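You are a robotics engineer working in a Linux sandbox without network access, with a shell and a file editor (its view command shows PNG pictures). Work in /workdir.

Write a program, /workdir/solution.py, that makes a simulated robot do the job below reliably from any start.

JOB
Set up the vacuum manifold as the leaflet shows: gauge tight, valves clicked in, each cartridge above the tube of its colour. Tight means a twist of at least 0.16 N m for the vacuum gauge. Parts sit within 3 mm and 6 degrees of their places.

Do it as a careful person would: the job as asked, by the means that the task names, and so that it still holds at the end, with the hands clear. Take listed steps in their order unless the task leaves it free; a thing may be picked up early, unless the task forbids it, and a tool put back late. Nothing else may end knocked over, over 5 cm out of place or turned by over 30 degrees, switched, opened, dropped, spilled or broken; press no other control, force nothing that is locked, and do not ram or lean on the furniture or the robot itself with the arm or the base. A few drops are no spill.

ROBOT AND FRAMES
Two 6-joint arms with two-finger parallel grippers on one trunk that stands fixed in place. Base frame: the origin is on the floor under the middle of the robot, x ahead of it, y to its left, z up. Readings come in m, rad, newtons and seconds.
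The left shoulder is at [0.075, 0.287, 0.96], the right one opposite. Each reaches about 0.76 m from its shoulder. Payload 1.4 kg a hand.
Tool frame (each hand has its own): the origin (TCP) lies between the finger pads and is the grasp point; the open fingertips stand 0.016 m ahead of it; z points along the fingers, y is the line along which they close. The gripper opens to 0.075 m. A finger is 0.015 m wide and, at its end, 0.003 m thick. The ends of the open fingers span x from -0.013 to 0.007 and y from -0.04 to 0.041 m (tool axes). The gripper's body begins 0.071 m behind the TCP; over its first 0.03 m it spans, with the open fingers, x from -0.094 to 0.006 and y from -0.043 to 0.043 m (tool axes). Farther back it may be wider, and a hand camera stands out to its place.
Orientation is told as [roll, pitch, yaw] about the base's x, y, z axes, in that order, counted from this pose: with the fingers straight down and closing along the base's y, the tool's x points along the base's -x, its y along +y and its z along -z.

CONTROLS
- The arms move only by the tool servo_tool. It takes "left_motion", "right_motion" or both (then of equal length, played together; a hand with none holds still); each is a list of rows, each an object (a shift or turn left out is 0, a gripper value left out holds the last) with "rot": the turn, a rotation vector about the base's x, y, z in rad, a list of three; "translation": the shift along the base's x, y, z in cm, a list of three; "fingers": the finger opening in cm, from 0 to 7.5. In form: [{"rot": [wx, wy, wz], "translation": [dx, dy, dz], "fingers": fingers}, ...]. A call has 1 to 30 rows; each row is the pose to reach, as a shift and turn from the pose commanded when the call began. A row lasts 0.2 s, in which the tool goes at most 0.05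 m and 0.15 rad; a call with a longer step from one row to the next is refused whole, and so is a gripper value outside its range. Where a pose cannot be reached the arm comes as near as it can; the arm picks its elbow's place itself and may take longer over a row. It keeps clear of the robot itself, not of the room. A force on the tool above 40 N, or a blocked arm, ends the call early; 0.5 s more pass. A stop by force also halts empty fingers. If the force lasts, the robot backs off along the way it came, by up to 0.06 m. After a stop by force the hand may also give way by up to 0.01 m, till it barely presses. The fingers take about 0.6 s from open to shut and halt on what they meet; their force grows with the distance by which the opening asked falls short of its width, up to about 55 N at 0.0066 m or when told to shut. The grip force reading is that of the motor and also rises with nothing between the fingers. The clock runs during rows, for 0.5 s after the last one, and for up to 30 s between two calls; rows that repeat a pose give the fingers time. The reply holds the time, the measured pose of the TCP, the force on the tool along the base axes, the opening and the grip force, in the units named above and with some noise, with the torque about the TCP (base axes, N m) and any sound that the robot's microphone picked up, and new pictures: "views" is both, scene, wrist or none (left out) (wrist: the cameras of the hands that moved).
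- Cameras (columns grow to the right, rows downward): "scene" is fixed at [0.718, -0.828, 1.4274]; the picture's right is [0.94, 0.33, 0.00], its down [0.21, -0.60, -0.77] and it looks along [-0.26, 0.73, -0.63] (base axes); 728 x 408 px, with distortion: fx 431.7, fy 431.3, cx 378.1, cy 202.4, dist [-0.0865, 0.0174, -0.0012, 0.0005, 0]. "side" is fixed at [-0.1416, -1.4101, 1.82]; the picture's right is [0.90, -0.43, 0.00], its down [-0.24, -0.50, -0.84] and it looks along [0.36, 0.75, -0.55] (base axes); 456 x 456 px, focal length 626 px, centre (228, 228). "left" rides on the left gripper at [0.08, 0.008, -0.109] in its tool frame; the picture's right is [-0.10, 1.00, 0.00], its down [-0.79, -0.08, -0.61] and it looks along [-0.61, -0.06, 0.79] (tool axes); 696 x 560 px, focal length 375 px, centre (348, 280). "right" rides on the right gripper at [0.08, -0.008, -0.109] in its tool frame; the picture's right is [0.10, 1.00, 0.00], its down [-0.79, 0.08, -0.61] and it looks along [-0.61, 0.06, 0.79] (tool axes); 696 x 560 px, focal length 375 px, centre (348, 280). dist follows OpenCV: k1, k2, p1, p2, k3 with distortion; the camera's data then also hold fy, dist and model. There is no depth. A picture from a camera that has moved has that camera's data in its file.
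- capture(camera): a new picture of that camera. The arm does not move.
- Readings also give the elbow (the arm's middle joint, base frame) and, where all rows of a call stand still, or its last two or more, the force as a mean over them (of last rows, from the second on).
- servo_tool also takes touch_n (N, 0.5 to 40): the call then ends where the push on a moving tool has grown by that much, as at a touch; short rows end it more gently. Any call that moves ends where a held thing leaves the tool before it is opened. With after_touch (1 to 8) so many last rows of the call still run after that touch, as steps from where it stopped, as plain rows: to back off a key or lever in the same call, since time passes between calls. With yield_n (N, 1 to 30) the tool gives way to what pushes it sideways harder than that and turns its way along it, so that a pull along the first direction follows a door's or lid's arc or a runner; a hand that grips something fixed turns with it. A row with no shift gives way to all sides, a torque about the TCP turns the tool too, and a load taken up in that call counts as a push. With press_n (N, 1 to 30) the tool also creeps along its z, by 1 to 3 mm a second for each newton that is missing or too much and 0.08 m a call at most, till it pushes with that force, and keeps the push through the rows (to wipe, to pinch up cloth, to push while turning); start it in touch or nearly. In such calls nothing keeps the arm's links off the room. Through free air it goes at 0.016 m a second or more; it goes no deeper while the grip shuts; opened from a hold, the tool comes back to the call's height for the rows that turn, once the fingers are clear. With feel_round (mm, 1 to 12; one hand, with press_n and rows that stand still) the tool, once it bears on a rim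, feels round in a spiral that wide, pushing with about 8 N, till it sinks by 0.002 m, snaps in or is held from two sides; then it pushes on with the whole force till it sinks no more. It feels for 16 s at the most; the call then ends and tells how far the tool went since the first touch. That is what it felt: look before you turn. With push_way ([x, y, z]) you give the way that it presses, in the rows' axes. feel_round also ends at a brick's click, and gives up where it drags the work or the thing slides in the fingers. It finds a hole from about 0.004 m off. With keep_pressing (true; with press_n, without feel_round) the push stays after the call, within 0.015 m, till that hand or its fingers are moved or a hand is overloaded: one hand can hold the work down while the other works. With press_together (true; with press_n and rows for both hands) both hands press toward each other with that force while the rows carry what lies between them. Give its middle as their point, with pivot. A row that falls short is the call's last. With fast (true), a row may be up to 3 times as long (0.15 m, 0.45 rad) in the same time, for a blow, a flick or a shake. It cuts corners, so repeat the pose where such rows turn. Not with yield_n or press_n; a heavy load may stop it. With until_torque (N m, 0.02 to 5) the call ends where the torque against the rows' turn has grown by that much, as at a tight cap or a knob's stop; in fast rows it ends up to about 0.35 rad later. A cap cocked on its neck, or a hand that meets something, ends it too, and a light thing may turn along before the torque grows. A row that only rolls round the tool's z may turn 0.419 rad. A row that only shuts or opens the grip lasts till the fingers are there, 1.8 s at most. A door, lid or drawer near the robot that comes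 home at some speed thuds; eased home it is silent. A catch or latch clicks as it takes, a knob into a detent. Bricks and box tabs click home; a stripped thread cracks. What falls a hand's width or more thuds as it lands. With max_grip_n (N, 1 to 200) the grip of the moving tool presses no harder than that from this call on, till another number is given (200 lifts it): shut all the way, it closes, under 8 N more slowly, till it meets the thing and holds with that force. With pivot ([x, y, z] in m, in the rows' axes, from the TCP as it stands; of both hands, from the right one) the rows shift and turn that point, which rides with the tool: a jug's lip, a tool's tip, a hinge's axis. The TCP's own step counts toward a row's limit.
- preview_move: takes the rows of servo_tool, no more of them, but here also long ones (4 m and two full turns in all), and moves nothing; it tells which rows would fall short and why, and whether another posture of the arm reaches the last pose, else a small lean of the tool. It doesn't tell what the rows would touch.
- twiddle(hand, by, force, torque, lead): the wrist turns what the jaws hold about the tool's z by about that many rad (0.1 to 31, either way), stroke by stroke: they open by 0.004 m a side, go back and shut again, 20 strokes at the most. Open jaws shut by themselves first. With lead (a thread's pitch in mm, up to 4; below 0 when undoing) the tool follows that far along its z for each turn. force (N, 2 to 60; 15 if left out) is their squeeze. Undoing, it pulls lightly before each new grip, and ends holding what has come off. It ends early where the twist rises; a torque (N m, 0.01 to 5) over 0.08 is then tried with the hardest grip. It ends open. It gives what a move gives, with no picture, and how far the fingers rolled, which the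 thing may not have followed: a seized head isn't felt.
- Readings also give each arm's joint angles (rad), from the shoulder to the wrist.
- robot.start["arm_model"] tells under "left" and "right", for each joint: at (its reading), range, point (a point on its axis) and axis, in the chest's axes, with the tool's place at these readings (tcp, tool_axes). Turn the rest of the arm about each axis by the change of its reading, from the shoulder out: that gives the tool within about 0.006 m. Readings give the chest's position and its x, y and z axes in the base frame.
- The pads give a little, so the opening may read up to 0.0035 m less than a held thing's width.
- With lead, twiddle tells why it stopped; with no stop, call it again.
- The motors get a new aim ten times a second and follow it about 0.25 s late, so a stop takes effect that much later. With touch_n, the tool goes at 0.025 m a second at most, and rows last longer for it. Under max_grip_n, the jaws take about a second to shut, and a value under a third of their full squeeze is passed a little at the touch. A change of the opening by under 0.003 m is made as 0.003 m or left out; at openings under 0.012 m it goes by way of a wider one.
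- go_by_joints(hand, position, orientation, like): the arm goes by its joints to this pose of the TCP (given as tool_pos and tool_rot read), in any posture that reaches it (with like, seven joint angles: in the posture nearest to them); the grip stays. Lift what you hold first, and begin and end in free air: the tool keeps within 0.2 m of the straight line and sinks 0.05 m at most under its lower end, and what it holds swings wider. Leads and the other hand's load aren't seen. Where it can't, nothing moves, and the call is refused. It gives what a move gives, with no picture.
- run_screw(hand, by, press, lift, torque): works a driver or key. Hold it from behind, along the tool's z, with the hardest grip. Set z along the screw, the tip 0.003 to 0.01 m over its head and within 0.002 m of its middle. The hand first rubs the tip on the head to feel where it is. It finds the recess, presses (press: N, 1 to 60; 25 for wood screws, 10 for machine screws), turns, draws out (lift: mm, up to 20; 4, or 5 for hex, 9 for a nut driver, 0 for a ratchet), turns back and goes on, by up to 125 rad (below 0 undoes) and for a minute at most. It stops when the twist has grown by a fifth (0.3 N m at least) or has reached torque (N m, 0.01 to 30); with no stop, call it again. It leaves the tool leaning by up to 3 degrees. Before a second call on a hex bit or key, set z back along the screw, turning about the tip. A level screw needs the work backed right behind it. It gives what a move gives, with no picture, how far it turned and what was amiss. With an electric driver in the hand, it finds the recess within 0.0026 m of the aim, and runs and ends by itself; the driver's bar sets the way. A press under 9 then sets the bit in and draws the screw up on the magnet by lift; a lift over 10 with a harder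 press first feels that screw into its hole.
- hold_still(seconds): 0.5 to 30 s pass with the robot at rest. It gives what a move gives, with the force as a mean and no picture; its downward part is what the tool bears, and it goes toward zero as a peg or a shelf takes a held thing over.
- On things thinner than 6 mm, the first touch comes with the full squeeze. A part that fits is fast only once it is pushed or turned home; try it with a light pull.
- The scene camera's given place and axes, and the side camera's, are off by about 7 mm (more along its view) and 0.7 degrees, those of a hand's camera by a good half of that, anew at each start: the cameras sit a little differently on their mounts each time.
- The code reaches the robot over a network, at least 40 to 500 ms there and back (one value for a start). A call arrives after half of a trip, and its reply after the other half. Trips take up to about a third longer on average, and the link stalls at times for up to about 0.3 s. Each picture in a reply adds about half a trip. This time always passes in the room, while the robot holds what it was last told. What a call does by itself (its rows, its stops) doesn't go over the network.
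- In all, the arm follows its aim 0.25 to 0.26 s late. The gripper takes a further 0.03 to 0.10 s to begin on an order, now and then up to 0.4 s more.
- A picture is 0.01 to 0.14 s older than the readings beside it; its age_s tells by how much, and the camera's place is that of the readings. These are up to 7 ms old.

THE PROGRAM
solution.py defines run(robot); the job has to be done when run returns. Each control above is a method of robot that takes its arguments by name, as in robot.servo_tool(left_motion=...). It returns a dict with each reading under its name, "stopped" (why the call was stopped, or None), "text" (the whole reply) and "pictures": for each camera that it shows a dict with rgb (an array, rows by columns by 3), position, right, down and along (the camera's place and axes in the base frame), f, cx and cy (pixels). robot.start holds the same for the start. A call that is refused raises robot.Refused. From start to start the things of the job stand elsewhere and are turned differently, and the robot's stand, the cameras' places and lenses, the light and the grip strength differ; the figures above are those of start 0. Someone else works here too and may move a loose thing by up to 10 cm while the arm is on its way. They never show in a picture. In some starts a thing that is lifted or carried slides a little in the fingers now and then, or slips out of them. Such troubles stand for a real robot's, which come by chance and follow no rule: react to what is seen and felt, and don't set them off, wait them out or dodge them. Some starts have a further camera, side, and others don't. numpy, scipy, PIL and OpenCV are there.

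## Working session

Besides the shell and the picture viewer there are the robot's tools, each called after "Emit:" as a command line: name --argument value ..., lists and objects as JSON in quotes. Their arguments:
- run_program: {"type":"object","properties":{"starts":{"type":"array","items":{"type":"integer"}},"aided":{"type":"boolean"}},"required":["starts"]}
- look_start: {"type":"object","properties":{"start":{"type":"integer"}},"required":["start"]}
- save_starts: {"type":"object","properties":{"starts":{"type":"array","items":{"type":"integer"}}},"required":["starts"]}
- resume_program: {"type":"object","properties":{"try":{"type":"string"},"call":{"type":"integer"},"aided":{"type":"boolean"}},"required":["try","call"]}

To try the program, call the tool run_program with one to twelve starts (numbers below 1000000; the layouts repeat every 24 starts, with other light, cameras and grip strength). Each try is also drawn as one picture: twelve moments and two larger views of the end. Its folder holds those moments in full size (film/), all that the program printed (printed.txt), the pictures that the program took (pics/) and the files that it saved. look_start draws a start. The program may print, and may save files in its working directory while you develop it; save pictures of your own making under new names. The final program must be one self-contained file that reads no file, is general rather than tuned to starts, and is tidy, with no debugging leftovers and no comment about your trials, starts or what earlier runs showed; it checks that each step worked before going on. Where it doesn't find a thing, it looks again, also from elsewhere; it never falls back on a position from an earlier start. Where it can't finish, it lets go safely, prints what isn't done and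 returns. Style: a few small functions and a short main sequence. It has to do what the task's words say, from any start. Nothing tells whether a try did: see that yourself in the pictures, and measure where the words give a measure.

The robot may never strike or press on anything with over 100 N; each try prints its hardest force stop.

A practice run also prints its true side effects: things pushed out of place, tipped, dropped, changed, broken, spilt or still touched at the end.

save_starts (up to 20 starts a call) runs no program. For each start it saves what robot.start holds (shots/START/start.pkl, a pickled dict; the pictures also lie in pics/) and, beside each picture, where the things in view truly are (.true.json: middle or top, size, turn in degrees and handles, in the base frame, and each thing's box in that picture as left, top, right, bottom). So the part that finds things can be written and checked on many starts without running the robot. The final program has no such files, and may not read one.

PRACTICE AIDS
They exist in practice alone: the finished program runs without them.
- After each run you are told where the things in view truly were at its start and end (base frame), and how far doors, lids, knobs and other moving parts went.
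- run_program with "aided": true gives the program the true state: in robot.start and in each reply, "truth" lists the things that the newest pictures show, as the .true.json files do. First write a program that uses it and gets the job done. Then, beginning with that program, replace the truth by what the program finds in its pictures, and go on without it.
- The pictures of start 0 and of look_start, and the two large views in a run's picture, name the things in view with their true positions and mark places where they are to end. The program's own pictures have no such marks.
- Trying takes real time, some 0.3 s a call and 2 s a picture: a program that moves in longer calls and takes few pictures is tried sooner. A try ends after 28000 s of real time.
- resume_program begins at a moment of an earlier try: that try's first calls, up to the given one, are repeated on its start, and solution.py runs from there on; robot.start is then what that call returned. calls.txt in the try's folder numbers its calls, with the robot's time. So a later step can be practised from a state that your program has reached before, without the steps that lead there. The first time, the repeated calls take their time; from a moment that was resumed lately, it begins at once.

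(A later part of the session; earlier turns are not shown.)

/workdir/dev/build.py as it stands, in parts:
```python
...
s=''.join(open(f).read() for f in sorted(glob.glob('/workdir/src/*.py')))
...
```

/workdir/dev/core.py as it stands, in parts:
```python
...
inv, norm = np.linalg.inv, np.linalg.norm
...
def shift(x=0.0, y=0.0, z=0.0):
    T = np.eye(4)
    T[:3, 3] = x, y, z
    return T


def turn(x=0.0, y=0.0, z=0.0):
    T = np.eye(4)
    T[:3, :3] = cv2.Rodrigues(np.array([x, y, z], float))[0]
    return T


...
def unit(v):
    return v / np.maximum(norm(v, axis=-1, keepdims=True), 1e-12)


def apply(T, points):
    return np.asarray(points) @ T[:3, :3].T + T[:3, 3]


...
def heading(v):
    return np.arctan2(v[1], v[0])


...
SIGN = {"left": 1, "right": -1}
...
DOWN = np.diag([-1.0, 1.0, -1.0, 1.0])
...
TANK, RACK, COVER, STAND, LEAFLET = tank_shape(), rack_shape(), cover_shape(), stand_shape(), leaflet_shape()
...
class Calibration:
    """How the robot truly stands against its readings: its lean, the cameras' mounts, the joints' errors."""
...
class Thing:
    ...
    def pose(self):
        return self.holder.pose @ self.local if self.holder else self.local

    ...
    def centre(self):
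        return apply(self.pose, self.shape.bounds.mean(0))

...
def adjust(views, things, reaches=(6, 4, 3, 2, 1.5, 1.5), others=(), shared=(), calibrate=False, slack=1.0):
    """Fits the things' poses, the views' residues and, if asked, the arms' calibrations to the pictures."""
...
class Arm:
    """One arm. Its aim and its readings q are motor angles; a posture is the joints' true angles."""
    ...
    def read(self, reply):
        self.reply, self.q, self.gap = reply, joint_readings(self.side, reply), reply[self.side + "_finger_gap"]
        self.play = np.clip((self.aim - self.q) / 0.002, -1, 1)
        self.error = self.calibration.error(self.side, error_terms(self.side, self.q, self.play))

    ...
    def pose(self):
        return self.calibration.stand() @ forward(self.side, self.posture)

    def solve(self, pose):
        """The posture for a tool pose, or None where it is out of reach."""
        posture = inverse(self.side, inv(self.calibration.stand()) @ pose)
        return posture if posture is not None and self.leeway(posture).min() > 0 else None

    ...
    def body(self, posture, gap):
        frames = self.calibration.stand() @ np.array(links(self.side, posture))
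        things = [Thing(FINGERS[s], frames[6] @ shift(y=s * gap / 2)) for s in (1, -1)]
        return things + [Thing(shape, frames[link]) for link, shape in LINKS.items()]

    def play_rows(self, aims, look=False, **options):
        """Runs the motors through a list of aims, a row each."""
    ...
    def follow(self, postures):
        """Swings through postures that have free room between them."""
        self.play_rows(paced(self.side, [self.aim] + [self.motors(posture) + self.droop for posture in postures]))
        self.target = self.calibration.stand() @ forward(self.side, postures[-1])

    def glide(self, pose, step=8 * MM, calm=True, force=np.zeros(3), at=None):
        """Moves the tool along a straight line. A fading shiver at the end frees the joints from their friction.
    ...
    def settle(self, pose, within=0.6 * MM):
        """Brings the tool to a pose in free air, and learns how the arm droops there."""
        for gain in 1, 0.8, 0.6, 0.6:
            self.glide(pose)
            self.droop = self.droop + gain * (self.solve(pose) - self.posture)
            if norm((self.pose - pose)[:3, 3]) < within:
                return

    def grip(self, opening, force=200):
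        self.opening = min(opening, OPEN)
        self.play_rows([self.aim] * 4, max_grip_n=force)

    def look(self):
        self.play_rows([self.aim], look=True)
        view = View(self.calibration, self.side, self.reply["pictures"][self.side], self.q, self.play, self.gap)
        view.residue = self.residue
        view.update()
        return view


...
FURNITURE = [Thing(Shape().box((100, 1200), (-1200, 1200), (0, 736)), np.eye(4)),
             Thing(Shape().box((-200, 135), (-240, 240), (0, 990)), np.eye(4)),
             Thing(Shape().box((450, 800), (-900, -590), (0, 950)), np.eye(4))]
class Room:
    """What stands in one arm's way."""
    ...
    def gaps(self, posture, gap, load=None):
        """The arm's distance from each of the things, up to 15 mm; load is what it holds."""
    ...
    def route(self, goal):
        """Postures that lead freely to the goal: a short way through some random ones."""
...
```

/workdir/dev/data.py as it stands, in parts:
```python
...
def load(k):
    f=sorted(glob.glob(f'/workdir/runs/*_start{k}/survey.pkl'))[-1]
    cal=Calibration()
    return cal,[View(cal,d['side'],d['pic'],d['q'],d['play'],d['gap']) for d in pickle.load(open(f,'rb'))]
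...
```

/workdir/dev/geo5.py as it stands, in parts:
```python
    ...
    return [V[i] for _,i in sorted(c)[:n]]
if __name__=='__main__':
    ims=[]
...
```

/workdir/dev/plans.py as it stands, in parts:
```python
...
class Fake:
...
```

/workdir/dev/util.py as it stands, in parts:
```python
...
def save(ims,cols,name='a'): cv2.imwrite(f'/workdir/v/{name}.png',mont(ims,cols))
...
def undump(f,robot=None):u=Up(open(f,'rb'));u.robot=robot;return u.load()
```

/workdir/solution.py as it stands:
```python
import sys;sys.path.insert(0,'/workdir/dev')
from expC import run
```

```bash
cd /workdir; cat src/f_room.py src/g_grasp.py; cat dev/util.py dev/data.py dev/plans.py dev/stock2.py dev/build.py dev/expC.py
```

```text
# ---------------------------------------------------------------- free room

FURNITURE = [Thing(Shape().box((100, 1200), (-1200, 1200), (0, 736)), np.eye(4)),
             Thing(Shape().box((-200, 135), (-240, 240), (0, 990)), np.eye(4)),
             Thing(Shape().box((450, 800), (-900, -590), (0, 950)), np.eye(4))]


class Room:
    """What stands in one arm's way."""

    def __init__(self, arm, things, other_arm):
        self.arm, self.things = arm, things + other_arm
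        self.spare = np.r_[np.zeros(len(things)), np.full(len(other_arm), 30 * MM)]
        self.boxes = np.array([extent(apply(thing.pose, list(itertools.product(*thing.shape.bounds.T)))) for thing in self.things])

    def gaps(self, posture, gap, load=None):
        """The arm's distance from each of the things, up to 15 mm; load is what it holds."""
        body, gaps, reach = self.arm.body(posture, gap), np.full(len(self.things), 15 * MM), 15 * MM + self.spare
        if load:
            body.append(Thing(load.shape, body[2].pose @ load.local))
        for piece in body:
            points = apply(piece.pose, piece.shape.skin)
            low, high = extent(points)
            for k in np.flatnonzero(np.maximum(low - self.boxes[:, 1], self.boxes[:, 0] - high).max(1) < reach):
                gaps[k] = min(gaps[k], self.things[k].distance(points, reach[k]).min() - self.spare[k])
        return gaps

    def route(self, goal):
        """Postures that lead freely to the goal: a short way through some random ones."""
        arm, random = self.arm, np.random.default_rng(0)
        gaps = partial(self.gaps, gap=max(arm.gap, arm.opening), load=arm.held)
        ends, levers = np.array([arm.posture, goal]), np.array([0.5, 0.5, 0.4, 0.25, 0.2, 0.12])
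        needs = np.array([gaps(end) - 2 * MM for end in ends])

        def free(posture):
            need = (needs + 0.1 * norm((posture - ends) * levers, axis=1)[:, None]).min(0).clip(max=13 * MM)
            return (gaps(posture) > need).all()

        def open_way(a, b):
            count = int(np.abs((b - a) * levers).sum() / (20 * MM)) + 2
            return all(free(a + part * (b - a)) for part in random.permutation(np.arange(1, count) / count))

        nodes, known = list(ends), {}
        for spread in 0, 0.03, 0.05, 0.08, 0.12:
            for part in random.uniform(-0.2, 1.2, 40 if spread else 0).clip(0, 1):
                node = ends[0] + part * (ends[1] - ends[0]) + spread * (random.normal(size=6) * 0.6 - (0, 0.8, 0.5, 0, 0, 0)) / levers
                if arm.leeway(node).min() > 0.05 and free(node):
                    nodes.append(node)
            lengths = cdist(*[np.array(nodes) * levers] * 2) + 0.01
            for _ in range(60):
                for edge in (edge for edge in known if not known[edge]):
                    lengths[edge] = lengths[edge[::-1]] = np.inf
                before, way = dijkstra(lengths, indices=1, return_predecessors=True)[1], [0]
                while before[way[-1]] >= 0:
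                    way.append(before[way[-1]])
                for edge in zip(way, way[1:]):
                    known[edge] = known.get(edge) or open_way(nodes[edge[0]], nodes[edge[1]])
                    if not known[edge]:
                        break
                else:
                    if way[-1] == 1:
                        return [nodes[k] for k in way[1:]]
                    break
        raise Trouble(f"the {arm.side} arm finds no free way")


def extent(points):
    return points.min(0), points.max(0)


# ---------------------------------------------------------------- planning grips

BACK = 45 * MM
Hold = namedtuple("Hold", "cost grip point width")
Station = namedtuple("Station", "cost tool opening")
Plan = namedtuple("Plan", "cost arm hold pick put")
COST = itemgetter(0)
ASKEW = sorted(((yaw / 18) ** 2 + (roll / 12) ** 2, np.radians(yaw), np.radians(roll))
               for yaw in (0, -15, 15, -30, 30, -45, 45) for roll in (0, -8, 8, -16, 16, -24, 24, -32, 32))


def holds(shape):
    """The ways to hold a shape: how awkward, the tool's pose in its axes, the point and the width held."""
    def ways(points, turns, leans, width, depth, cost=0.0):
        return [Hold(cost + (lean / 70) ** 2, shift(*point) @ way @ turn(y=np.radians(lean)) @ DOWN @ shift(MM, 0, -depth * MM),
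                     point, width * MM) for point in np.array(points) * MM for way in turns for lean in leans]

    upright, level = range(-40, 41, 10), [np.eye(4)]
    along, across = [np.eye(4), turn(z=np.pi)], [turn(z=np.pi / 2), turn(z=-np.pi / 2)]
    if shape is RACK:
        return (ways([(x, 0, 49) for x in (-15, 15)], along, upright, 32, 7)
                + ways([(x, 0, 80) for x in (-94.5, 94.5)], across, upright, 8, 4, 4))
    if shape is COVER:
        return [hold for x in range(-60, 61, 20) for hold in ways([(x, 0, 43)], along, upright, 26, 9.5, (x / 30) ** 2)]
    if shape is GAUGE:
        return ways([(0, 0, 22)], level, range(-50, 51, 10), 35.6, 7)
    if shape in TUBES:
        return ways([(0, 0, 68)], level, range(-50, 51, 10), 16, 6) + ways([(0, 0, 60)], level, (-65, -90, 90), 16, 9, 2)
    leans = -55, -65, -75, -90, -105, -120, -130, 55, 70, 90, 110, 130
    if shape is VALVE:
        return ways([(0, 0, 21)], level, leans, 14, 9) + ways([(0, 0, 15.5)], [turn(x=np.pi / 2), turn(x=-np.pi / 2)], range(-130, -49, 20), 31, 9, 2)
    return [hold for z, cost in ((26, 0), (40, 0.5), (58, 1.5)) for hold in ways([(0, 0, z)], level, leans, 14, 9, cost)]


def spins(shape, pose):
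    """The turns about its own axis that make no difference to a shape in that pose."""
    if shape in (RACK, COVER):
        return [pose @ turn(z=spin) for spin in (0, np.pi)[:1 + (shape is RACK)]]
    if pose[2, 2] > 0.9:
        return [pose @ turn(z=spin) for spin in np.arange(24) * np.pi / 12]
    return [frame(way * UP, pose[:3, 2], pose[:3, 3]) for way in (1, -1)]


def pinches(shape, pose, hold, askew):
    """Tool poses for a hold, easiest first. A loose part may be taken askew: the closing fingers set it straight."""
    floor = pose[2, 3] + 35 * MM if shape is COVER else TABLE - 0.5 * MM
    tips = np.array([(x, y * (hold.width / 2 + 2.2 * MM), 16 * MM) for x in (-4 * MM, 6 * MM) for y in (1, -1)])
    starts = [(spun @ hold.grip, shift(*apply(spun, hold.point))) for spun in spins(shape, pose)]
    for cost, yaw, roll in askew:
        for tool, pivot in starts:
            tool = pivot @ turn(z=yaw) @ turn(*roll * unit(np.cross(tool[:3, 1], UP))) @ inv(pivot) @ tool
            short = max(floor - apply(tool, tips)[:, 2].min(), 0) / max(-tool[2, 2], 0.01)
            if tool[2, 2] < 0.3 and short < 5.2 * MM:
                yield Station(cost, tool @ shift(z=-short), hold.width / np.cos(yaw) + 20 * MM * abs(np.tan(yaw)))


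def strain(arm, tool, rise):
    """How near a grip at this tool pose, with the ways to and from it, takes the joints to their stops."""
    postures = []
    for pose in tool, shift(z=rise) @ tool, tool @ shift(z=-BACK):
        postures.append(arm.solve(pose))
        if postures[-1] is None:
            return np.inf
    leeway = np.min([arm.leeway(posture) for posture in postures], axis=0)
    return np.sum((0.15 / leeway) ** 2) + 0.1 * np.sum((postures[0][4:] - (np.pi / 2, 0)) ** 2)


def crowding(room, tool, opening, rise):
    """How near the arm comes to other things there; small lying parts may be nudged."""
    least = np.array([-3 * MM if thing.shape in SLIM and thing.pose[2, 2] < 0.9 else 0.3 * MM for thing in room.things])
    gaps = np.inf
    for pose in tool, tool @ shift(z=-BACK / 2), tool @ shift(z=-BACK), shift(z=rise / 2) @ tool, shift(z=rise) @ tool:
        posture = room.arm.solve(pose)
        if posture is None or ((gaps := np.minimum(gaps, room.gaps(posture, opening))) < least).any():
            return np.inf
    return 2 * np.sum(np.maximum(1 - gaps[1:] / (6 * MM), 0) ** 2)


def station(room, shape, pose, hold, limit, askew=ASKEW[:1]):
    """The easiest way, below a limit of cost, for an arm to have a part at that pose in that hold; or None."""
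    rise, best = rise_from(room.things, pose), None
    ways = itertools.takewhile(lambda way: way.cost < limit, pinches(shape, pose, hold, askew))
    for way in ways:
        cost = way.cost + strain(room.arm, way.tool, rise)
        for spare, aside in (14, 0), (7, 0), (12, 4), (12, -4):
            if cost + abs(aside) / 4 < limit:
                tool, opening = way.tool @ shift(y=aside * MM), way.opening + spare * MM
                total = cost + abs(aside) / 4 + crowding(room, tool, opening, rise)
                if total < limit:
                    limit, best = total - 0.2, Station(total, tool, opening)
    return best


def rise_from(things, pose):
    """How far a part has to go up from a pose to be free of what it stands in."""
    tops = [thing.pose[2, 3] + thing.shape.bounds[1, 2] for thing in things
            if thing.shape in (TANK, COVER, STAND, VALVE) and thing.pose[2, 3] < pose[2, 3] - 2 * MM
            and (np.abs(apply(inv(thing.pose), pose[:3, 3])[:2]) < thing.shape.bounds[1, :2]).all()]
    return max(25 * MM, max(tops, default=0) + 15 * MM - pose[2, 3])


def picks(rooms, thing, limit):
    """For each arm and hold that can take the thing up: a plan without its end; easiest first."""
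    loose = thing.shape is COVER or thing.pose[2, 2] < 0.9
    ways = [(room, hold, station(room, thing.shape, thing.pose, hold, limit - hold.cost, ASKEW if loose else ASKEW[:1]))
            for room in rooms for hold in holds(thing.shape)]
    return sorted((Plan(hold.cost + pick.cost, room, hold, pick, None) for room, hold, pick in ways if pick), key=COST)


def finish(plans, shape, goal, limit):
    """The easiest of these plans that also brings the part to the goal, or None."""
    best = None
    for plan in plans:
        if plan.cost < limit and (put := station(plan.arm, shape, goal, plan.hold, limit - plan.cost)):
            limit = plan.cost + put.cost
            best = plan._replace(cost=limit, put=put)
    return best
import sys,glob,pickle;sys.path.insert(0,'/workdir/dev')
from core import *
from mont import mont
np.set_printoptions(precision=4,suppress=True,linewidth=170)
COL={'any':(255,0,255),'dark':(0,255,255),'light':(0,0,255)}
def overlay(view,things,box=None,s=2,gain=1.3,others=(),pad=15):
    E=[visible_edges(view,t,list(things)+list(others)) for t in things]
    P=np.vstack([view.project(e[0]) for e in E]);L=np.concatenate([e[2] for e in E])
    if box is None:
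        if not len(P):return np.zeros((10,10,3),np.uint8)
        a=np.maximum(P.min(0)-pad,0).astype(int);b=(P.max(0)+pad).astype(int);box=(*a,*b)
    x0,y0,x1,y1=box
    im=view.rgb[y0:y1,x0:x1,::-1]
    if s>50: s=s/max(im.shape[:2])
    o=cv2.convertScaleAbs(cv2.resize(im,None,fx=s,fy=s,interpolation=cv2.INTER_CUBIC),alpha=gain)
    for p,l in zip(P,L):cv2.circle(o,tuple((((p-[x0,y0]+.5)*s-.5)*16).astype(int).tolist()),16,COL.get(l,(0,255,0)),-1,cv2.LINE_AA,4)
    return o
def save(ims,cols,name='a'): cv2.imwrite(f'/workdir/v/{name}.png',mont(ims,cols))
def recs(run): return [pickle.load(open(f,'rb')) for f in sorted(glob.glob(f'/workdir/runs/{run}*/rec_*.pkl'))]
def fit_shape(make,P,free,pairs,reach=3,iters=3):
    """pairs: (view,thing) ; make(P)->Shape"""
    for it in range(iters):
        sh=make(P);meas=[]
        for v,t in pairs:
            t.shape=sh;p,n,l=visible_edges(v,t,())
            if len(p)<3:meas.append(None);continue
            o,s=edge_offsets(v,p,n,l,reach);k=s>0.3
            meas.append(((v.project(p)+n*o[:,None])[k],n[k],v.project(p)[k],s[k]))
        def res(P):
            sh=make(P);out=[]
            for (v,t),m in zip(pairs,meas):
                if m is None:continue
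                t.shape=sh;p,n,l=visible_edges(v,t,());u=v.project(p)
                if not len(u):out.append(np.zeros(len(m[0])));continue
                d=m[2][:,None]-u[None];c=np.abs((d*n[None]).sum(2))*4+norm(d,axis=2)+30*(1-m[1]@n.T);j=c.argmin(1)
                out.append(np.where(c.min(1)<6,((m[0]-u[j])*n[j]).sum(1),np.nan))
            return np.concatenate(out)
        r=res(P);J=np.array([(res({**P,k:P[k]+0.1})-r)/0.1 for k in free]).T;J[~(np.abs(J)<8)]=0;r=np.nan_to_num(r,nan=9);d=np.zeros(len(free))
        for _ in range(5):
            w=1/(1+((r+J@d)/(0.25*reach))**2)**1.5;H=(J.T*w)@J+np.eye(len(free))*.5;d=-np.linalg.solve(H,(J.T*w)@r)
        for k,x in zip(free,d):P[k]+=x
    for v,t in pairs:t.shape=make(P)
    print({k:round(float(P[k]),2) for k in free},'med',np.median(np.abs(r)).round(2),len(r))
def ortho(V,things=(),box=(.75,.2,.55,-.6),g=.001,z=TABLE+.007):
    x,y=np.meshgrid(np.arange(box[0],box[1],-g),np.arange(box[2],box[3],-g),indexing='ij');G=np.dstack([x,y,x*0+z]);S=[]
    for v in V:
        u=v.project(G);s=v.sample(u);ok=(u>0).all(-1)&(cv2.remap(v.free,*np.moveaxis(u.astype(np.float32),-1,0),0)>0)
        if ok.any():s[~ok]=np.nan;S.append(s.astype(np.float16))
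    import warnings;warnings.simplefilter('ignore')
    im=np.nan_to_num(np.nanmedian(np.array(S),0)).astype(np.float32);im=(im*170/np.percentile(im,85)).clip(0,255).astype(np.uint8)[...,::-1].copy()
    px=lambda p:(int((box[2]-p[1])/g),int((box[0]-p[0])/g))
    for t in things:
        P=np.array([px(p) for p in apply(t.pose,t.shape.skin)]);cv2.polylines(im,[cv2.convexHull(P)],True,(255,0,255),1)
        cv2.circle(im,px(t.pose[:3,3]),2,(0,255,255),-1);cv2.putText(im,'%.2f'%t.match,tuple(np.add(px(t.centre),(8,0)).tolist()),0,.4,(255,255,0))
    return im
import core
SH={s.name:s for s in KIT}
class Pk(pickle.Pickler):
    def persistent_id(self,o):
        if isinstance(o,Shape) and o.name in SH:return o.name
        if type(o).__name__=='Proxy':return 'robot'
class Up(pickle.Unpickler):
    robot=None
    def persistent_load(self,n):return self.robot if n=='robot' else SH[n]
def dump(o,f):Pk(open(f,'wb')).dump(o)
def undump(f,robot=None):u=Up(open(f,'rb'));u.robot=robot;return u.load()
from util import *
import json,time,os
def load(k):
    f=sorted(glob.glob(f'/workdir/runs/*_start{k}/survey.pkl'))[-1]
    cal=Calibration()
    return cal,[View(cal,d['side'],d['pic'],d['q'],d['play'],d['gap']) for d in pickle.load(open(f,'rb'))]
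def truth(k):
    T={}
    for f in glob.glob(f'/workdir/shots/{k%24}/pics/*.true.json'):
        for t in json.load(open(f))['things']:T[(t['name'],*t['centre'])]=t
    return list(T.values())
from data import *
class Fake:
    def __init__(s):
        s.start={}
        for side in SIGN:
            q=np.array([-.6,.1,1.8,1.4,1.5,0]);s.start.update({side+'_joint angles':np.insert(q,2,0),side+'_tool_pos':forward(side,q)[:3,3],side+'_finger_gap':.075})
for k in map(int,sys.argv[1:]):
    cal,B=undump(f'x{k}.pkl');arms=[Arm(Fake(),s,cal) for s in SIGN];tank=B[2].pose;t0=time.time()
    get=lambda s:[t for t in B if t.shape is s]
    cov=tank@shift(z=.083)
    jobs=[(get(RACK)[0],tank@shift(z=.011))]+[(get(s)[0],tank@shift(x*MM,0,.016)) for s,x in zip(TUBES,PLACES)]+[(get(COVER)[0],cov),(get(GAUGE)[0],cov@shift(.11,0,.042))]
    jobs+=[(t,cov@shift(x*MM,0,.042)) for t,x in zip(get(VALVE),PLACES)]+[(get(s)[0],cov@shift(x*MM,0,.063)) for s,x in zip(CARTRIDGES,PLACES)]
    out=[]
    for t,goal in jobs:
        rooms=[Room(a,FURNITURE+B,o.body(o.posture,OPEN)) for a,o in zip(arms,arms[::-1])]
        P=picks(rooms,t,5);p=finish(P,t.shape,goal,8)
        if not p:P=picks(rooms,t,25);p=finish(P,t.shape,goal,25)
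        if p:out.append('%s%d'%(p.arm.arm.side[0],p.cost))
        else:out.append('-%d-'%P[0].cost if P else 'PICK(%.2f,%.2f,%d)'%(*t.centre[:2],np.degrees(heading(-t.pose[:3,2]))))
        t.local=goal
    print(k,out[0],'|',*out[1:6],'|',*out[6:8],'|',*out[8:-5],'|',*out[-5:],'%ds'%(time.time()-t0),flush=True)
from data import *
cv2.setNumThreads(1)
for k in map(int,sys.argv[1:]):
    cal,B,L=undump(f'w{k}.pkl');_,V=load(k)
    for v in V:v.calibration=cal;v.update()
    B=B[:15];t0=time.time()
    c=lying(V,LEAFLET,B[:4],BACKDROP,TABLE,UPRIGHT,3);l=max(c,key=lambda t:t.match);B.insert(4,l)
    f=search(V,VALVE,B,5);B+=f
    print(k,' '.join('%d'%(100*a.match) for a in c),l.pose[:2,3].round(2),'%d'%np.degrees(heading(l.pose[:3,0])),'|',' '.join('%d'%(100*a.match) for a in f),'%d s'%(time.time()-t0),flush=True)
    dump((cal,B),f'x{k}.pkl')
"""build.py: core.py only; build.py NAME: stub for dev/NAME.py; build.py final: solution.py"""
import glob,sys
s=''.join(open(f).read() for f in sorted(glob.glob('/workdir/src/*.py')))
open('/workdir/dev/core.py','w').write(s)
if sys.argv[1:]==['final']:open('/workdir/solution.py','w').write(s)
elif sys.argv[1:]:open('/workdir/solution.py','w').write(f"import sys;sys.path.insert(0,'/workdir/dev')\nfrom {sys.argv[1]} import run\n")
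from core import *
import pickle
def run(robot):
    cal=Calibration();L,R=Arm(robot,'left',cal),Arm(robot,'right',cal)
    out=[]
    def rec(a):
        p=a.reply['pictures'][a.side]
        out.append(dict(side=a.side,pic=dict(rgb=np.asarray(p['rgb']),f=p['f'],cx=p['cx'],cy=p['cy']),q=a.q,play=a.play,gap=a.gap,aim=a.aim))
    rec(L);rec(R)
    print(play({R:paced('right',[R.aim,SURVEY[0]])}))
    for a,b in zip(SURVEY,SURVEY[::-1]):
        s=play({R:[*paced('right',[R.aim,a]),a],L:[*paced('left',[L.aim,b]),b]},look=True)
        if s:print(s)
        rec(L);rec(R)
    pickle.dump(out,open('survey.pkl','wb'))
```

View /workdir/start0/pics/000_scene.png

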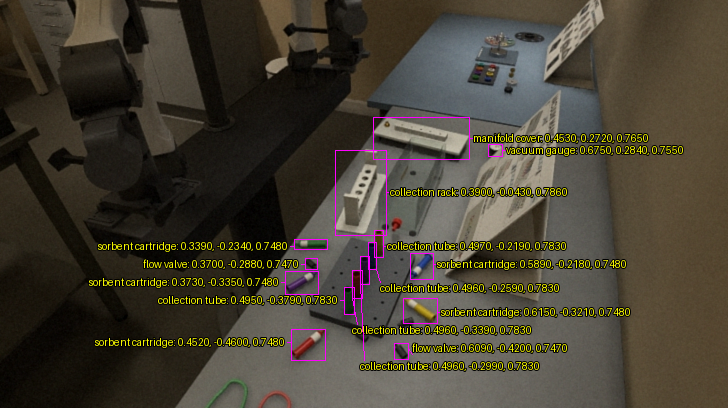

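```bash
cd /workdir/dev; python3 build.py; cat > hard.py <<'E'
from data import *
from plans0 import Fake
CASES=[(4,.56,.15),(5,.64,.09),(8,.59,.09),(8,.58,-.04),(11,.60,-.04),(11,.62,-.09),(12,.59,-.03),(14,.6,-.11),(15,.52,.05),(19,.59,-.01),(21,.65,-.03),(22,.65,.08),(3,.61,0),(5,.69,-.12),(10,.64,.07),(21,.69,-.06),(22,.64,.01),(3,.6,.17),(17,.58,.1),(0,.52,-.18),(6,.6,-.09),(12,.46,-.17),(17,.57,-.27)]
if __name__=='__main__':
  ims=[]
  for k,x,y in CASES:
    cal,B=undump(f'x{k}.pkl');t=min(B,key=lambda t:norm(t.centre[:2]-(x,y)))
    im=np.full((330,330,3),255,np.uint8);px=lambda p:(int(165-(p[1]-y)*700),int(120-(p[0]-x)*700))
    for o in B:
        for _,c in o.shape.solids:
            P=np.array([px(p) for p in apply(o.pose,c)]);cv2.polylines(im,[cv2.convexHull(P)],True,(0,0,255) if o is t else (0,0,0),1)
    cv2.putText(im,'%d %s %.2f %.2f'%(k,t.shape.name,x,y),(3,12),0,.45,(255,0,0));ims.append(im)
  save(ims,6)
E
head -6 plans.py > plans0.py; OMP_NUM_THREADS=1 python3 hard.py
```

```text
(no output)
```

View /workdir/v/a.png

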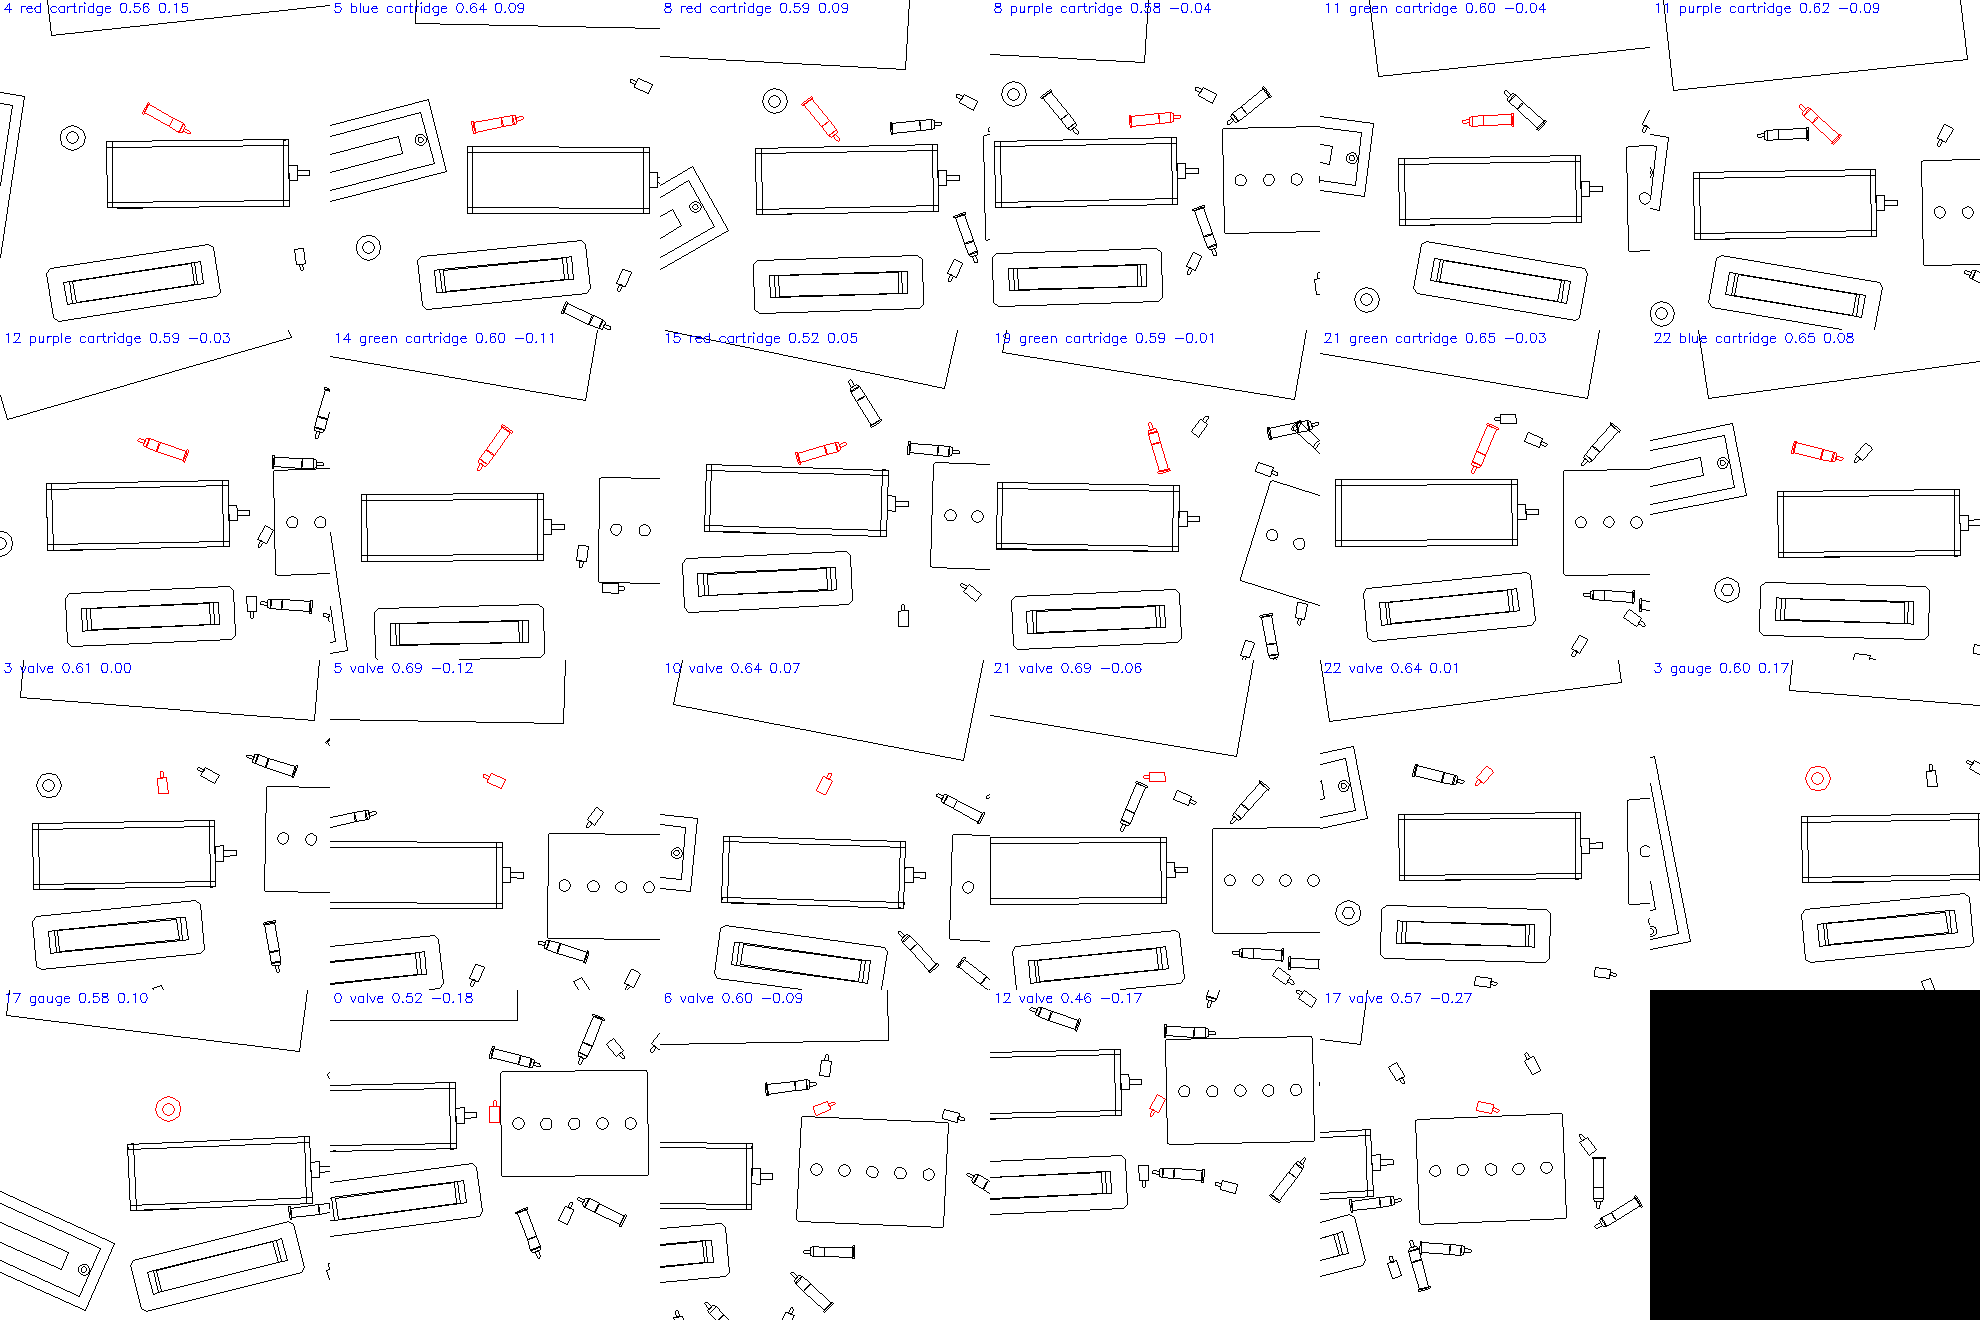

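```bash
cd /workdir/dev; cat > hard2.py <<'E'
from hard import *
Rs=Rotation.random(30000,random_state=1).as_matrix();Rs=Rs[Rs[:,2,2]<-.15]
for k,x,y in CASES[int(sys.argv[1])::2]:
    cal,B=undump(f'x{k}.pkl');t=min(B,key=lambda t:norm(t.centre[:2]-(x,y)));arms=[Arm(Fake(),s,cal) for s in SIGN]
    w=36*MM if t.shape is GAUGE else 14*MM
    zs=[22] if t.shape is GAUGE else [20] if t.shape is VALVE else [20,42,64]
    out=[]
    for a in arms:
        room=Room(a,FURNITURE+[b for b in B if b.shape not in SLIM and b is not t and b.shape is not RACK],[])
        for z in zs:
            p=apply(t.pose,(0,0,z*MM))
            for R in Rs:
                roll=np.degrees(np.arcsin(abs(R[2,1])));yaw=0 if t.shape is GAUGE else np.degrees(np.arcsin(min(1,abs(unit(R[:2,1])@t.pose[:2,2]))))
                T=shift(*p);T[:3,:3]=R
                tips=np.array([(x,y*(w/2+2.2*MM),16*MM) for x in (-4*MM,6*MM) for y in (1,-1)])
                T=T@shift(-MM,0,-9*MM);short=max(TABLE-apply(T,tips)[:,2].min(),0)/-R[2,2];T=T@shift(z=-short)
                q=a.solve(T)
                if q is None:continue
                if any(o[0]<=roll and o[1]<=yaw for o in out):continue
                if room.gaps(q,w+8*MM).min()>0:out=[o for o in out if not(o[0]>=roll and o[1]>=yaw)]+[(roll,yaw,short*1e3,a.side[0],z,np.degrees(np.arccos(-R[2,2])))]
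    print(k,t.shape.name,x,y,' '.join('r%d/y%d/s%d%s%d/l%d'%o for o in sorted(out)[::max(1,len(out)//4)]),flush=True)
E
export OMP_NUM_THREADS=1; python3 hard2.py 0 > h0.txt & python3 hard2.py 1 > h1.txt; wait; cat h0.txt h1.txt
```

```text
4 red cartridge 0.56 0.15 r29/y79/s3l64/l40
8 red cartridge 0.59 0.09 r3/y59/s0l64/l41
11 green cartridge 0.6 -0.04 
12 purple cartridge 0.59 -0.03 r52/y53/s2r64/l55
15 red cartridge 0.52 0.05 r46/y70/s4r20/l53 r61/y69/s3r20/l61
21 green cartridge 0.65 -0.03 
3 valve 0.61 0 
10 valve 0.64 0.07 
22 valve 0.64 0.01 
17 gauge 0.58 0.1 r1/y0/s0l22/l48
6 valve 0.6 -0.09 r1/y57/s2r20/l26 r29/y54/s5r20/l30
17 valve 0.57 -0.27 r0/y62/s1r20/l14 r0/y56/s1r20/l11 r1/y49/s0r20/l7 r8/y41/s2r20/l16
5 blue cartridge 0.64 0.09 
8 purple cartridge 0.58 -0.04 r10/y7/s1r20/l18
11 purple cartridge 0.62 -0.09 r0/y24/s0r20/l47 r1/y20/s0r20/l44 r1/y17/s0r20/l40 r5/y16/s1r20/l50 r31/y7/s1r64/l46
14 green cartridge 0.6 -0.11 r0/y68/s0r42/l41 r2/y59/s0r42/l32 r12/y45/s0r42/l48 r16/y37/s0r42/l19
19 green cartridge 0.59 -0.01 r0/y55/s0r20/l47 r5/y48/s1r20/l50 r21/y17/s4r20/l43 r30/y5/s5r20/l47 r43/y1/s7r20/l53 r60/y0/s6r42/l63
22 blue cartridge 0.65 0.08 
5 valve 0.69 -0.12 r41/y64/s9r20/l51
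21 valve 0.69 -0.06 
3 gauge 0.6 0.17 r0/y0/s0l22/l52
0 valve 0.52 -0.18 
12 valve 0.46 -0.17 r3/y53/s2r20/l30 r24/y23/s6r20/l37 r25/y22/s6r20/l40 r25/y22/s7l20/l51 r28/y16/s6r20/l37
```

```bash
cd /workdir; ls runs | tail -30 | head -8; f=$(ls -d runs/*_start3 | tail -1); ls $f; cat $f/calls.txt | head -30; cat shots/3/pics/000_scene.true.json | head -c 1500; echo; python3 - <<'E'
import json,glob,collections
c=collections.Counter()
for f in glob.glob('/workdir/shots/*/pics/*.true.json'):
    for t in json.load(open(f))['things']:c[t['name']]+=1
print(c)
E
```

```text
004_start0
005_start0
006_start0
007_start0
007_start1
007_start2
007_start3
008_start0
calls.txt
film
film.png
pics
printed.txt
solution.py
survey.pkl
1 3.1 s servo_tool
2 6.2 s servo_tool
3 9.0 s servo_tool
4 15.3 s servo_tool
5 19.3 s servo_tool
6 22.8 s servo_tool
7 29.4 s servo_tool
8 32.5 s servo_tool
9 39.2 s servo_tool
10 42.6 s servo_tool
11 46.7 s servo_tool
12 53.0 s servo_tool
13 55.8 s servo_tool
{"time_s": 0.0, "things": [{"name": "collection rack", "centre": [0.396, 0.06, 0.786], "size": [0.241, 0.076, 0.092], "yaw": -85.0, "tilt": 0, "foot_top_z": [0.74, 0.832], "box": [303, 145, 378, 242]}, {"name": "manifold cover", "centre": [0.504, 0.416, 0.765], "size": [0.27, 0.105, 0.051], "yaw": -170.0, "tilt": 0, "foot_top_z": [0.74, 0.791], "box": [282, 57, 372, 110]}, {"name": "collection tube", "centre": [0.525, -0.296, 0.783], "size": [0.016, 0.016, 0.078], "yaw": -92.0, "tilt": 0, "foot_top_z": [0.744, 0.822], "box": [463, 281, 477, 302]}, {"name": "sorbent cartridge", "centre": [0.643, -0.268, 0.748], "size": [0.02, 0.02, 0.073], "yaw": 128.0, "tilt": 88, "foot_top_z": [0.734, 0.762], "box": [498, 251, 514, 281]}, {"name": "collection tube", "centre": [0.53, -0.176, 0.783], "size": [0.016,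 0.016, 0.078], "yaw": -92.0, "tilt": 0, "foot_top_z": [0.744, 0.822], "box": [435, 234, 447, 255]}, {"name": "sorbent cartridge", "centre": [0.637, -0.161, 0.748], "size": [0.02, 0.02, 0.073], "yaw": -18.0, "tilt": 88, "foot_top_z": [0.734, 0.762], "box": [470, 217, 485, 246]}, {"name": "collection tube", "centre": [0.524, -0.336, 0.783], "size": [0.016, 0.016, 0.078], "yaw": -92.0, "tilt": 0, "foot_top_z": [0.744, 0.822], "box": [474, 299, 488, 319]}, {"name": "sorbent cartridge", "centre": [0.618, -0.367, 0.748], "size": [0.02, 0.02, 0.073], "yaw": 159.0, "tilt": 87, "foot_top_z": [0.737, 0.76], "box": [514, 291, 530, 327]}, {"name": "collection tube", "centre": [0.528, -0.216, 0
Counter({'collection tube': 480, 'sorbent cartridge': 480, 'flow valve': 288, 'collection rack': 96, 'manifold cover': 96, 'vacuum gauge': 96})
```

```bash
cd /workdir; cat > src/h_bench.py <<'E'


# ---------------------------------------------------------------- the bench

PARK = np.array([-0.6, 0.1, 1.8, 1.4, 1.5, 0.0])
SURVEY = np.array([[-0.1, 0.2, 1.8, 0.6, 2.0, -1.4], [-0.3, 0.4, 1.3, 1.4, 1.5, -0.9], [-0.4, 0.2, 1.8, 1.4, 1.4, -0.5],
                   [-0.4, 0.4, 1.5, 1.1, 1.4, 1.2], [-0.3, 0.0, 2.0, 0.8, 1.3, 1.3], [0.4, -0.1, 2.2, 1.1, 2.2, -1.2],
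                   [0.3, 0.6, 1.2, 1.4, 1.7, -0.4], [0.8, 0.4, 1.5, 1.3, 1.8, -0.3], [0.8, 0.6, 1.2, 1.3, 2.2, -1.5],
                   [0.9, 0.6, 1.2, 0.8, 1.8, -1.3], [0.7, 0.2, 1.9, 0.5, 1.2, 1.5], [0.5, 0.6, 1.2, 1.1, 0.9, 1.4]])


class Bench:
    """The two arms and what they know of the things on the table."""

    def __init__(self, robot):
        self.calibration = Calibration()
        self.arms = [Arm(robot, side, self.calibration) for side in SIGN]
        self.things, self.views = [], []

    def other(self, arm):
        return self.arms[arm is self.arms[0]]

    def all(self, shape):
        return [thing for thing in self.things if thing.shape is shape]

    def room(self, arm, but=()):
        other = self.other(arm)
        things = [thing for thing in self.things if thing is not arm.held and thing not in but]
        return Room(arm, FURNITURE + things, other.body(other.posture, other.gap))

    def travel(self, arm, posture):
        arm.follow(self.room(arm).route(posture))
E
python3 dev/build.py expE; cat > dev/harness.py <<'E'
from data import *
class Proxy:
    def __init__(s,robot):s._r=robot;s.n=0;s.start=robot.start;s.Refused=robot.Refused
    def __getattr__(s,name):
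        f=getattr(s._r,name)
        def call(**k):
            r=f(**k);s.n+=1;s.last=r
            if r.get('stopped'):print('STOP',s.n,r['stopped'])
            return r
        return call
def which(robot):
    p=np.r_[robot.start['left_tool_pos'],robot.start['right_tool_pos']]
    return min(range(24),key=lambda k:norm(p-np.r_[(d:=pickle.load(open(f'/workdir/shots/{k}/start.pkl','rb')))['left_tool_pos'],d['right_tool_pos']]))
def known(robot):
    k=which(robot);robot=Proxy(robot);cal,B=undump(f'/workdir/dev/x{k}.pkl')
    b=Bench(robot);b.calibration.values=cal.values;b.things=B
    for a in b.arms:a.read(a.reply);a.target=a.pose
    return b,robot
E
cat > dev/expE.py <<'E'
from harness import *
def run(robot):
    b,robot=known(robot);L,R=b.arms
    b.travel(L,PARK)
    for shape,loc in (TANK,(0.1,0.0475,0.06)),(STAND,(0.0,0.075,0.012)):
        t=b.all(shape)[0];p=apply(t.pose,loc)
        if shape is TANK:p=apply(t.pose,(0.10,-0.0475,0.095))
        else:p=apply(t.pose,(0.06,-0.075*np.sign(t.pose[0,1]),0.012))
        T=shift(*p)@shift(x=-.02)@turn(y=-.3)@DOWN@shift(z=-.016)
        R.grip(0.0)
        b.travel(R,R.solve(shift(z=.04)@T));R.settle(T)
        v=R.look();adjust([v],[t],others=b.things);print(shape.name,t.pose[:3,3],t.match)
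        R.glide(shift(x=.016)@T)
        for f in 5,10,15,20,25:
            R.glide(shift(x=.02)@T,force=np.array([f,0,0]),at=p,calm=False);R.play_rows([R.aim]*3)
            print(f,(R.pose[:3,3]-T[:3,3])*1e3,R.reply['right_ft_force'])
        print(R.reply['text'])
        R.glide(T);v=R.look();adjust([v],[t],others=b.things);print(shape.name,t.pose[:3,3],t.match)
        R.glide(shift(z=.04)@T)
E
```

```text
(no output)
```

Emit:
run_program --starts '[3]' --aided true

```text
start 3: the program ran to its end; ended at 90 s after 39 calls; force stops 0; side effects: none; picture: runs/013_start3/film.png
truly, at the start (base frame, m): collection rack middle [0.396, 0.06, 0.786], turned -85.0 degrees; manifold cover middle [0.504, 0.416, 0.765], turned -170.0 degrees; collection tube middle [0.525, -0.296, 0.783], turned -92.0 degrees; sorbent cartridge middle [0.643, -0.268, 0.748], turned 128.0 degrees; collection tube middle [0.53, -0.176, 0.783], turned -92.0 degrees; sorbent cartridge middle [0.637, -0.161, 0.748], turned -18.0 degrees; collection tube middle [0.524, -0.336, 0.783], turned -92.0 degrees; sorbent cartridge middle [0.618, -0.367, 0.748], turned 159.0 degrees; collection tube middle [0.528, -0.216, 0.783], turned -92.0 degrees; sorbent cartridge middle [0.439, -0.308, 0.748], turned -172.0 degrees; collection tube middle [0.527, -0.256, 0.783], turned -92.0 degrees; sorbent cartridge middle [0.375, -0.16, 0.748], turned 98.0 degrees; vacuum gauge middle [0.611, 0.156, 0.755], turned 85.0 degrees; flow valve middle [0.613, -0.005, 0.747], turned 4.0 degrees; flow valve middle [0.542, -0.429, 0.747], turned -69.0 degrees; flow valve middle [0.307, 0.002, 0.747], turned -164.0 degrees
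truly, at the end (base frame, m): collection rack middle [0.396, 0.06, 0.786], turned -85.0 degrees; manifold cover middle [0.504, 0.416, 0.765], turned -170.0 degrees; collection tube middle [0.533, -0.296, 0.783], turned -95.0 degrees; sorbent cartridge middle [0.643, -0.268, 0.748], turned 128.0 degrees; collection tube middle [0.539, -0.174, 0.783], turned -89.0 degrees; sorbent cartridge middle [0.637, -0.161, 0.748], turned -17.0 degrees; collection tube middle [0.529, -0.336, 0.783], turned -95.0 degrees; sorbent cartridge middle [0.618, -0.367, 0.748], turned 159.0 degrees; collection tube middle [0.54, -0.217, 0.783], turned -95.0 degrees; sorbent cartridge middle [0.439, -0.308, 0.748], turned -172.0 degrees; collection tube middle [0.536, -0.257, 0.783], turned -95.0 degrees; sorbent cartridge middle [0.375, -0.16, 0.748], turned 98.0 degrees; vacuum gauge middle [0.611, 0.156, 0.755], turned 85.0 degrees; flow valve middle [0.613, -0.005, 0.747], turned 4.0 degrees; flow valve middle [0.542, -0.429, 0.747], turned -69.0 degrees; flow valve middle [0.307, 0.002, 0.747], turned -164.0 degrees
tank [0.503  0.0576 0.7396] 0.6197490301632468
5 [14.8328  2.1784  3.8413] [-7.1, -1.5, 0.1]
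10 [79.0668  5.5676 22.8039] [-1.2, -1.2, -1.4]
15 [116.4327   7.2188  45.6212] [-0.6, -0.2, 0.0]
20 [146.8625   4.8645  69.5994] [-0.4, -0.4, -0.2]
25 [175.0314  -1.8631  93.9653] [0.4, 0.1, -0.3]
t: 38.5
left_tool_pos: [0.2511, 0.4067, 0.9724]
left_tool_rot: [-0.096, 0.134, 0.623]
left_ft_force: [-0.5, -0.4, 0.0]
left_mean force: [0.24, 0.16, 0.11]
left_wrist_torque: [-0.02, 0.01, 0.01]
left_finger_gap: 0.0751
left_grasp_force: 0.0
left_joint angles: [-0.592, 0.082, 0.0, 1.805, 1.386, 1.471, 0.033]
left_elbow: [0.0951, 0.3231, 1.223]
right_tool_pos: [0.6151, -0.0556, 0.9437]
right_tool_rot: [0.312, -0.888, -0.412]
right_ft_force: [0.4, 0.1, -0.3]
right_mean force: [-0.37, -0.19, -0.28]
right_wrist_torque: [0.03, 0.0, 0.01]
right_finger_gap: 0.0
right_grasp_force: 39.8
right_joint angles: [0.485, 0.745, 0.0, 1.178, 0.356, 1.965, 0.564]
right_elbow: [0.236, -0.207, 1.154]
right joints allow a turn about the tool's z of: [1.396, -2.618]
chest position: [0.0, -0.0001, 0.9601]
chest axes: [[1.0, 0.0, 0.0], [0.0, 1.0, 0.0], [0.0, 0.0, 1.0]]
tank [0.5078 0.0552 0.7396] 0.2467961761279956
stand [ 0.5237 -0.2484  0.7402] 0.9387657351617013
5 [51.0181  8.1981 11.2114] [0.1, 0.0, -1.0]
10 [96.7381  9.0884 34.6793] [-0.1, 0.4, 0.5]
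15 [133.2904  11.827   63.8196] [-0.2, 0.6, 0.4]
20 [167.1491  13.2621  96.9446] [-0.1, 0.5, 0.2]
25 [195.5788  12.0014 134.7093] [0.6, -0.3, 0.6]
t: 77.5
left_tool_pos: [0.251, 0.4068, 0.9724]
left_tool_rot: [-0.096, 0.134, 0.625]
left_ft_force: [-0.1, 0.2, 0.0]
left_mean force: [0.29, -0.19, 0.2]
left_wrist_torque: [-0.01, -0.01, -0.05]
left_finger_gap: 0.0751
left_grasp_force: 0.1
left_joint angles: [-0.592, 0.082, 0.0, 1.805, 1.386, 1.471, 0.031]
left_elbow: [0.0951, 0.3231, 1.223]
right_tool_pos: [0.6278, -0.1862, 0.9004]
right_tool_rot: [0.272, -1.04, -0.314]
right_ft_force: [0.6, -0.3, 0.6]
right_mean force: [-0.1, 0.31, -0.61]
right_wrist_torque: [0.02, 0.07, 0.01]
right_finger_gap: 0.0
right_grasp_force: 39.8
right_joint angles: [0.236, 0.607, 0.0, 1.7, -0.216, 1.777, 0.274]
right_elbow: [0.2261, -0.2599, 1.1768]
right joints allow a turn about the tool's z of: [1.745, -2.269]
chest position: [0.0, -0.0001, 0.9601]
chest axes: [[1.0, 0.0, 0.0], [0.0, 1.0, 0.0], [0.0, 0.0, 1.0]]
stand [ 0.5336 -0.2496  0.7402] 0.9371827470070071
```

```bash
cd /workdir; cat > dev/expE.py <<'E'
from harness import *
def run(robot):
    b,robot=known(robot);L,R=b.arms
    b.travel(L,PARK)
    t=b.all(TANK)[0];p=apply(t.pose,(0.126,0,0.098))
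    T=shift(*p)@turn(z=heading(t.pose[:3,1]))@turn(y=-.25)@DOWN
    R.grip(0.03)
    b.travel(R,R.solve(shift(z=.05)@T));R.settle(shift(z=.05)@T)
    v=R.look();adjust([v],[t],others=b.things);print(t.pose[:3,3],t.match)
    R.glide(T);R.grip(0);print(R.gap)
    for d in .01,.02,.03,.045,.06,.08,.09:
        R.glide(shift(y=d)@T,calm=False);R.play_rows([R.aim]*3)
        print(d,(R.pose[:3,3]-T[:3,3])*1e3,R.reply['right_mean force'])
    T=R.pose;R.glide(T)
    for d in .01,.02,.03,.045:
        R.glide(shift(z=d)@T,calm=False);R.play_rows([R.aim]*3)
        print(d,(R.pose[:3,3]-T[:3,3])*1e3,R.reply['right_mean force'])
    R.glide(T);R.grip(.03);R.glide(shift(z=.05)@T);v=R.look()
E
```

```text
(no output)
```

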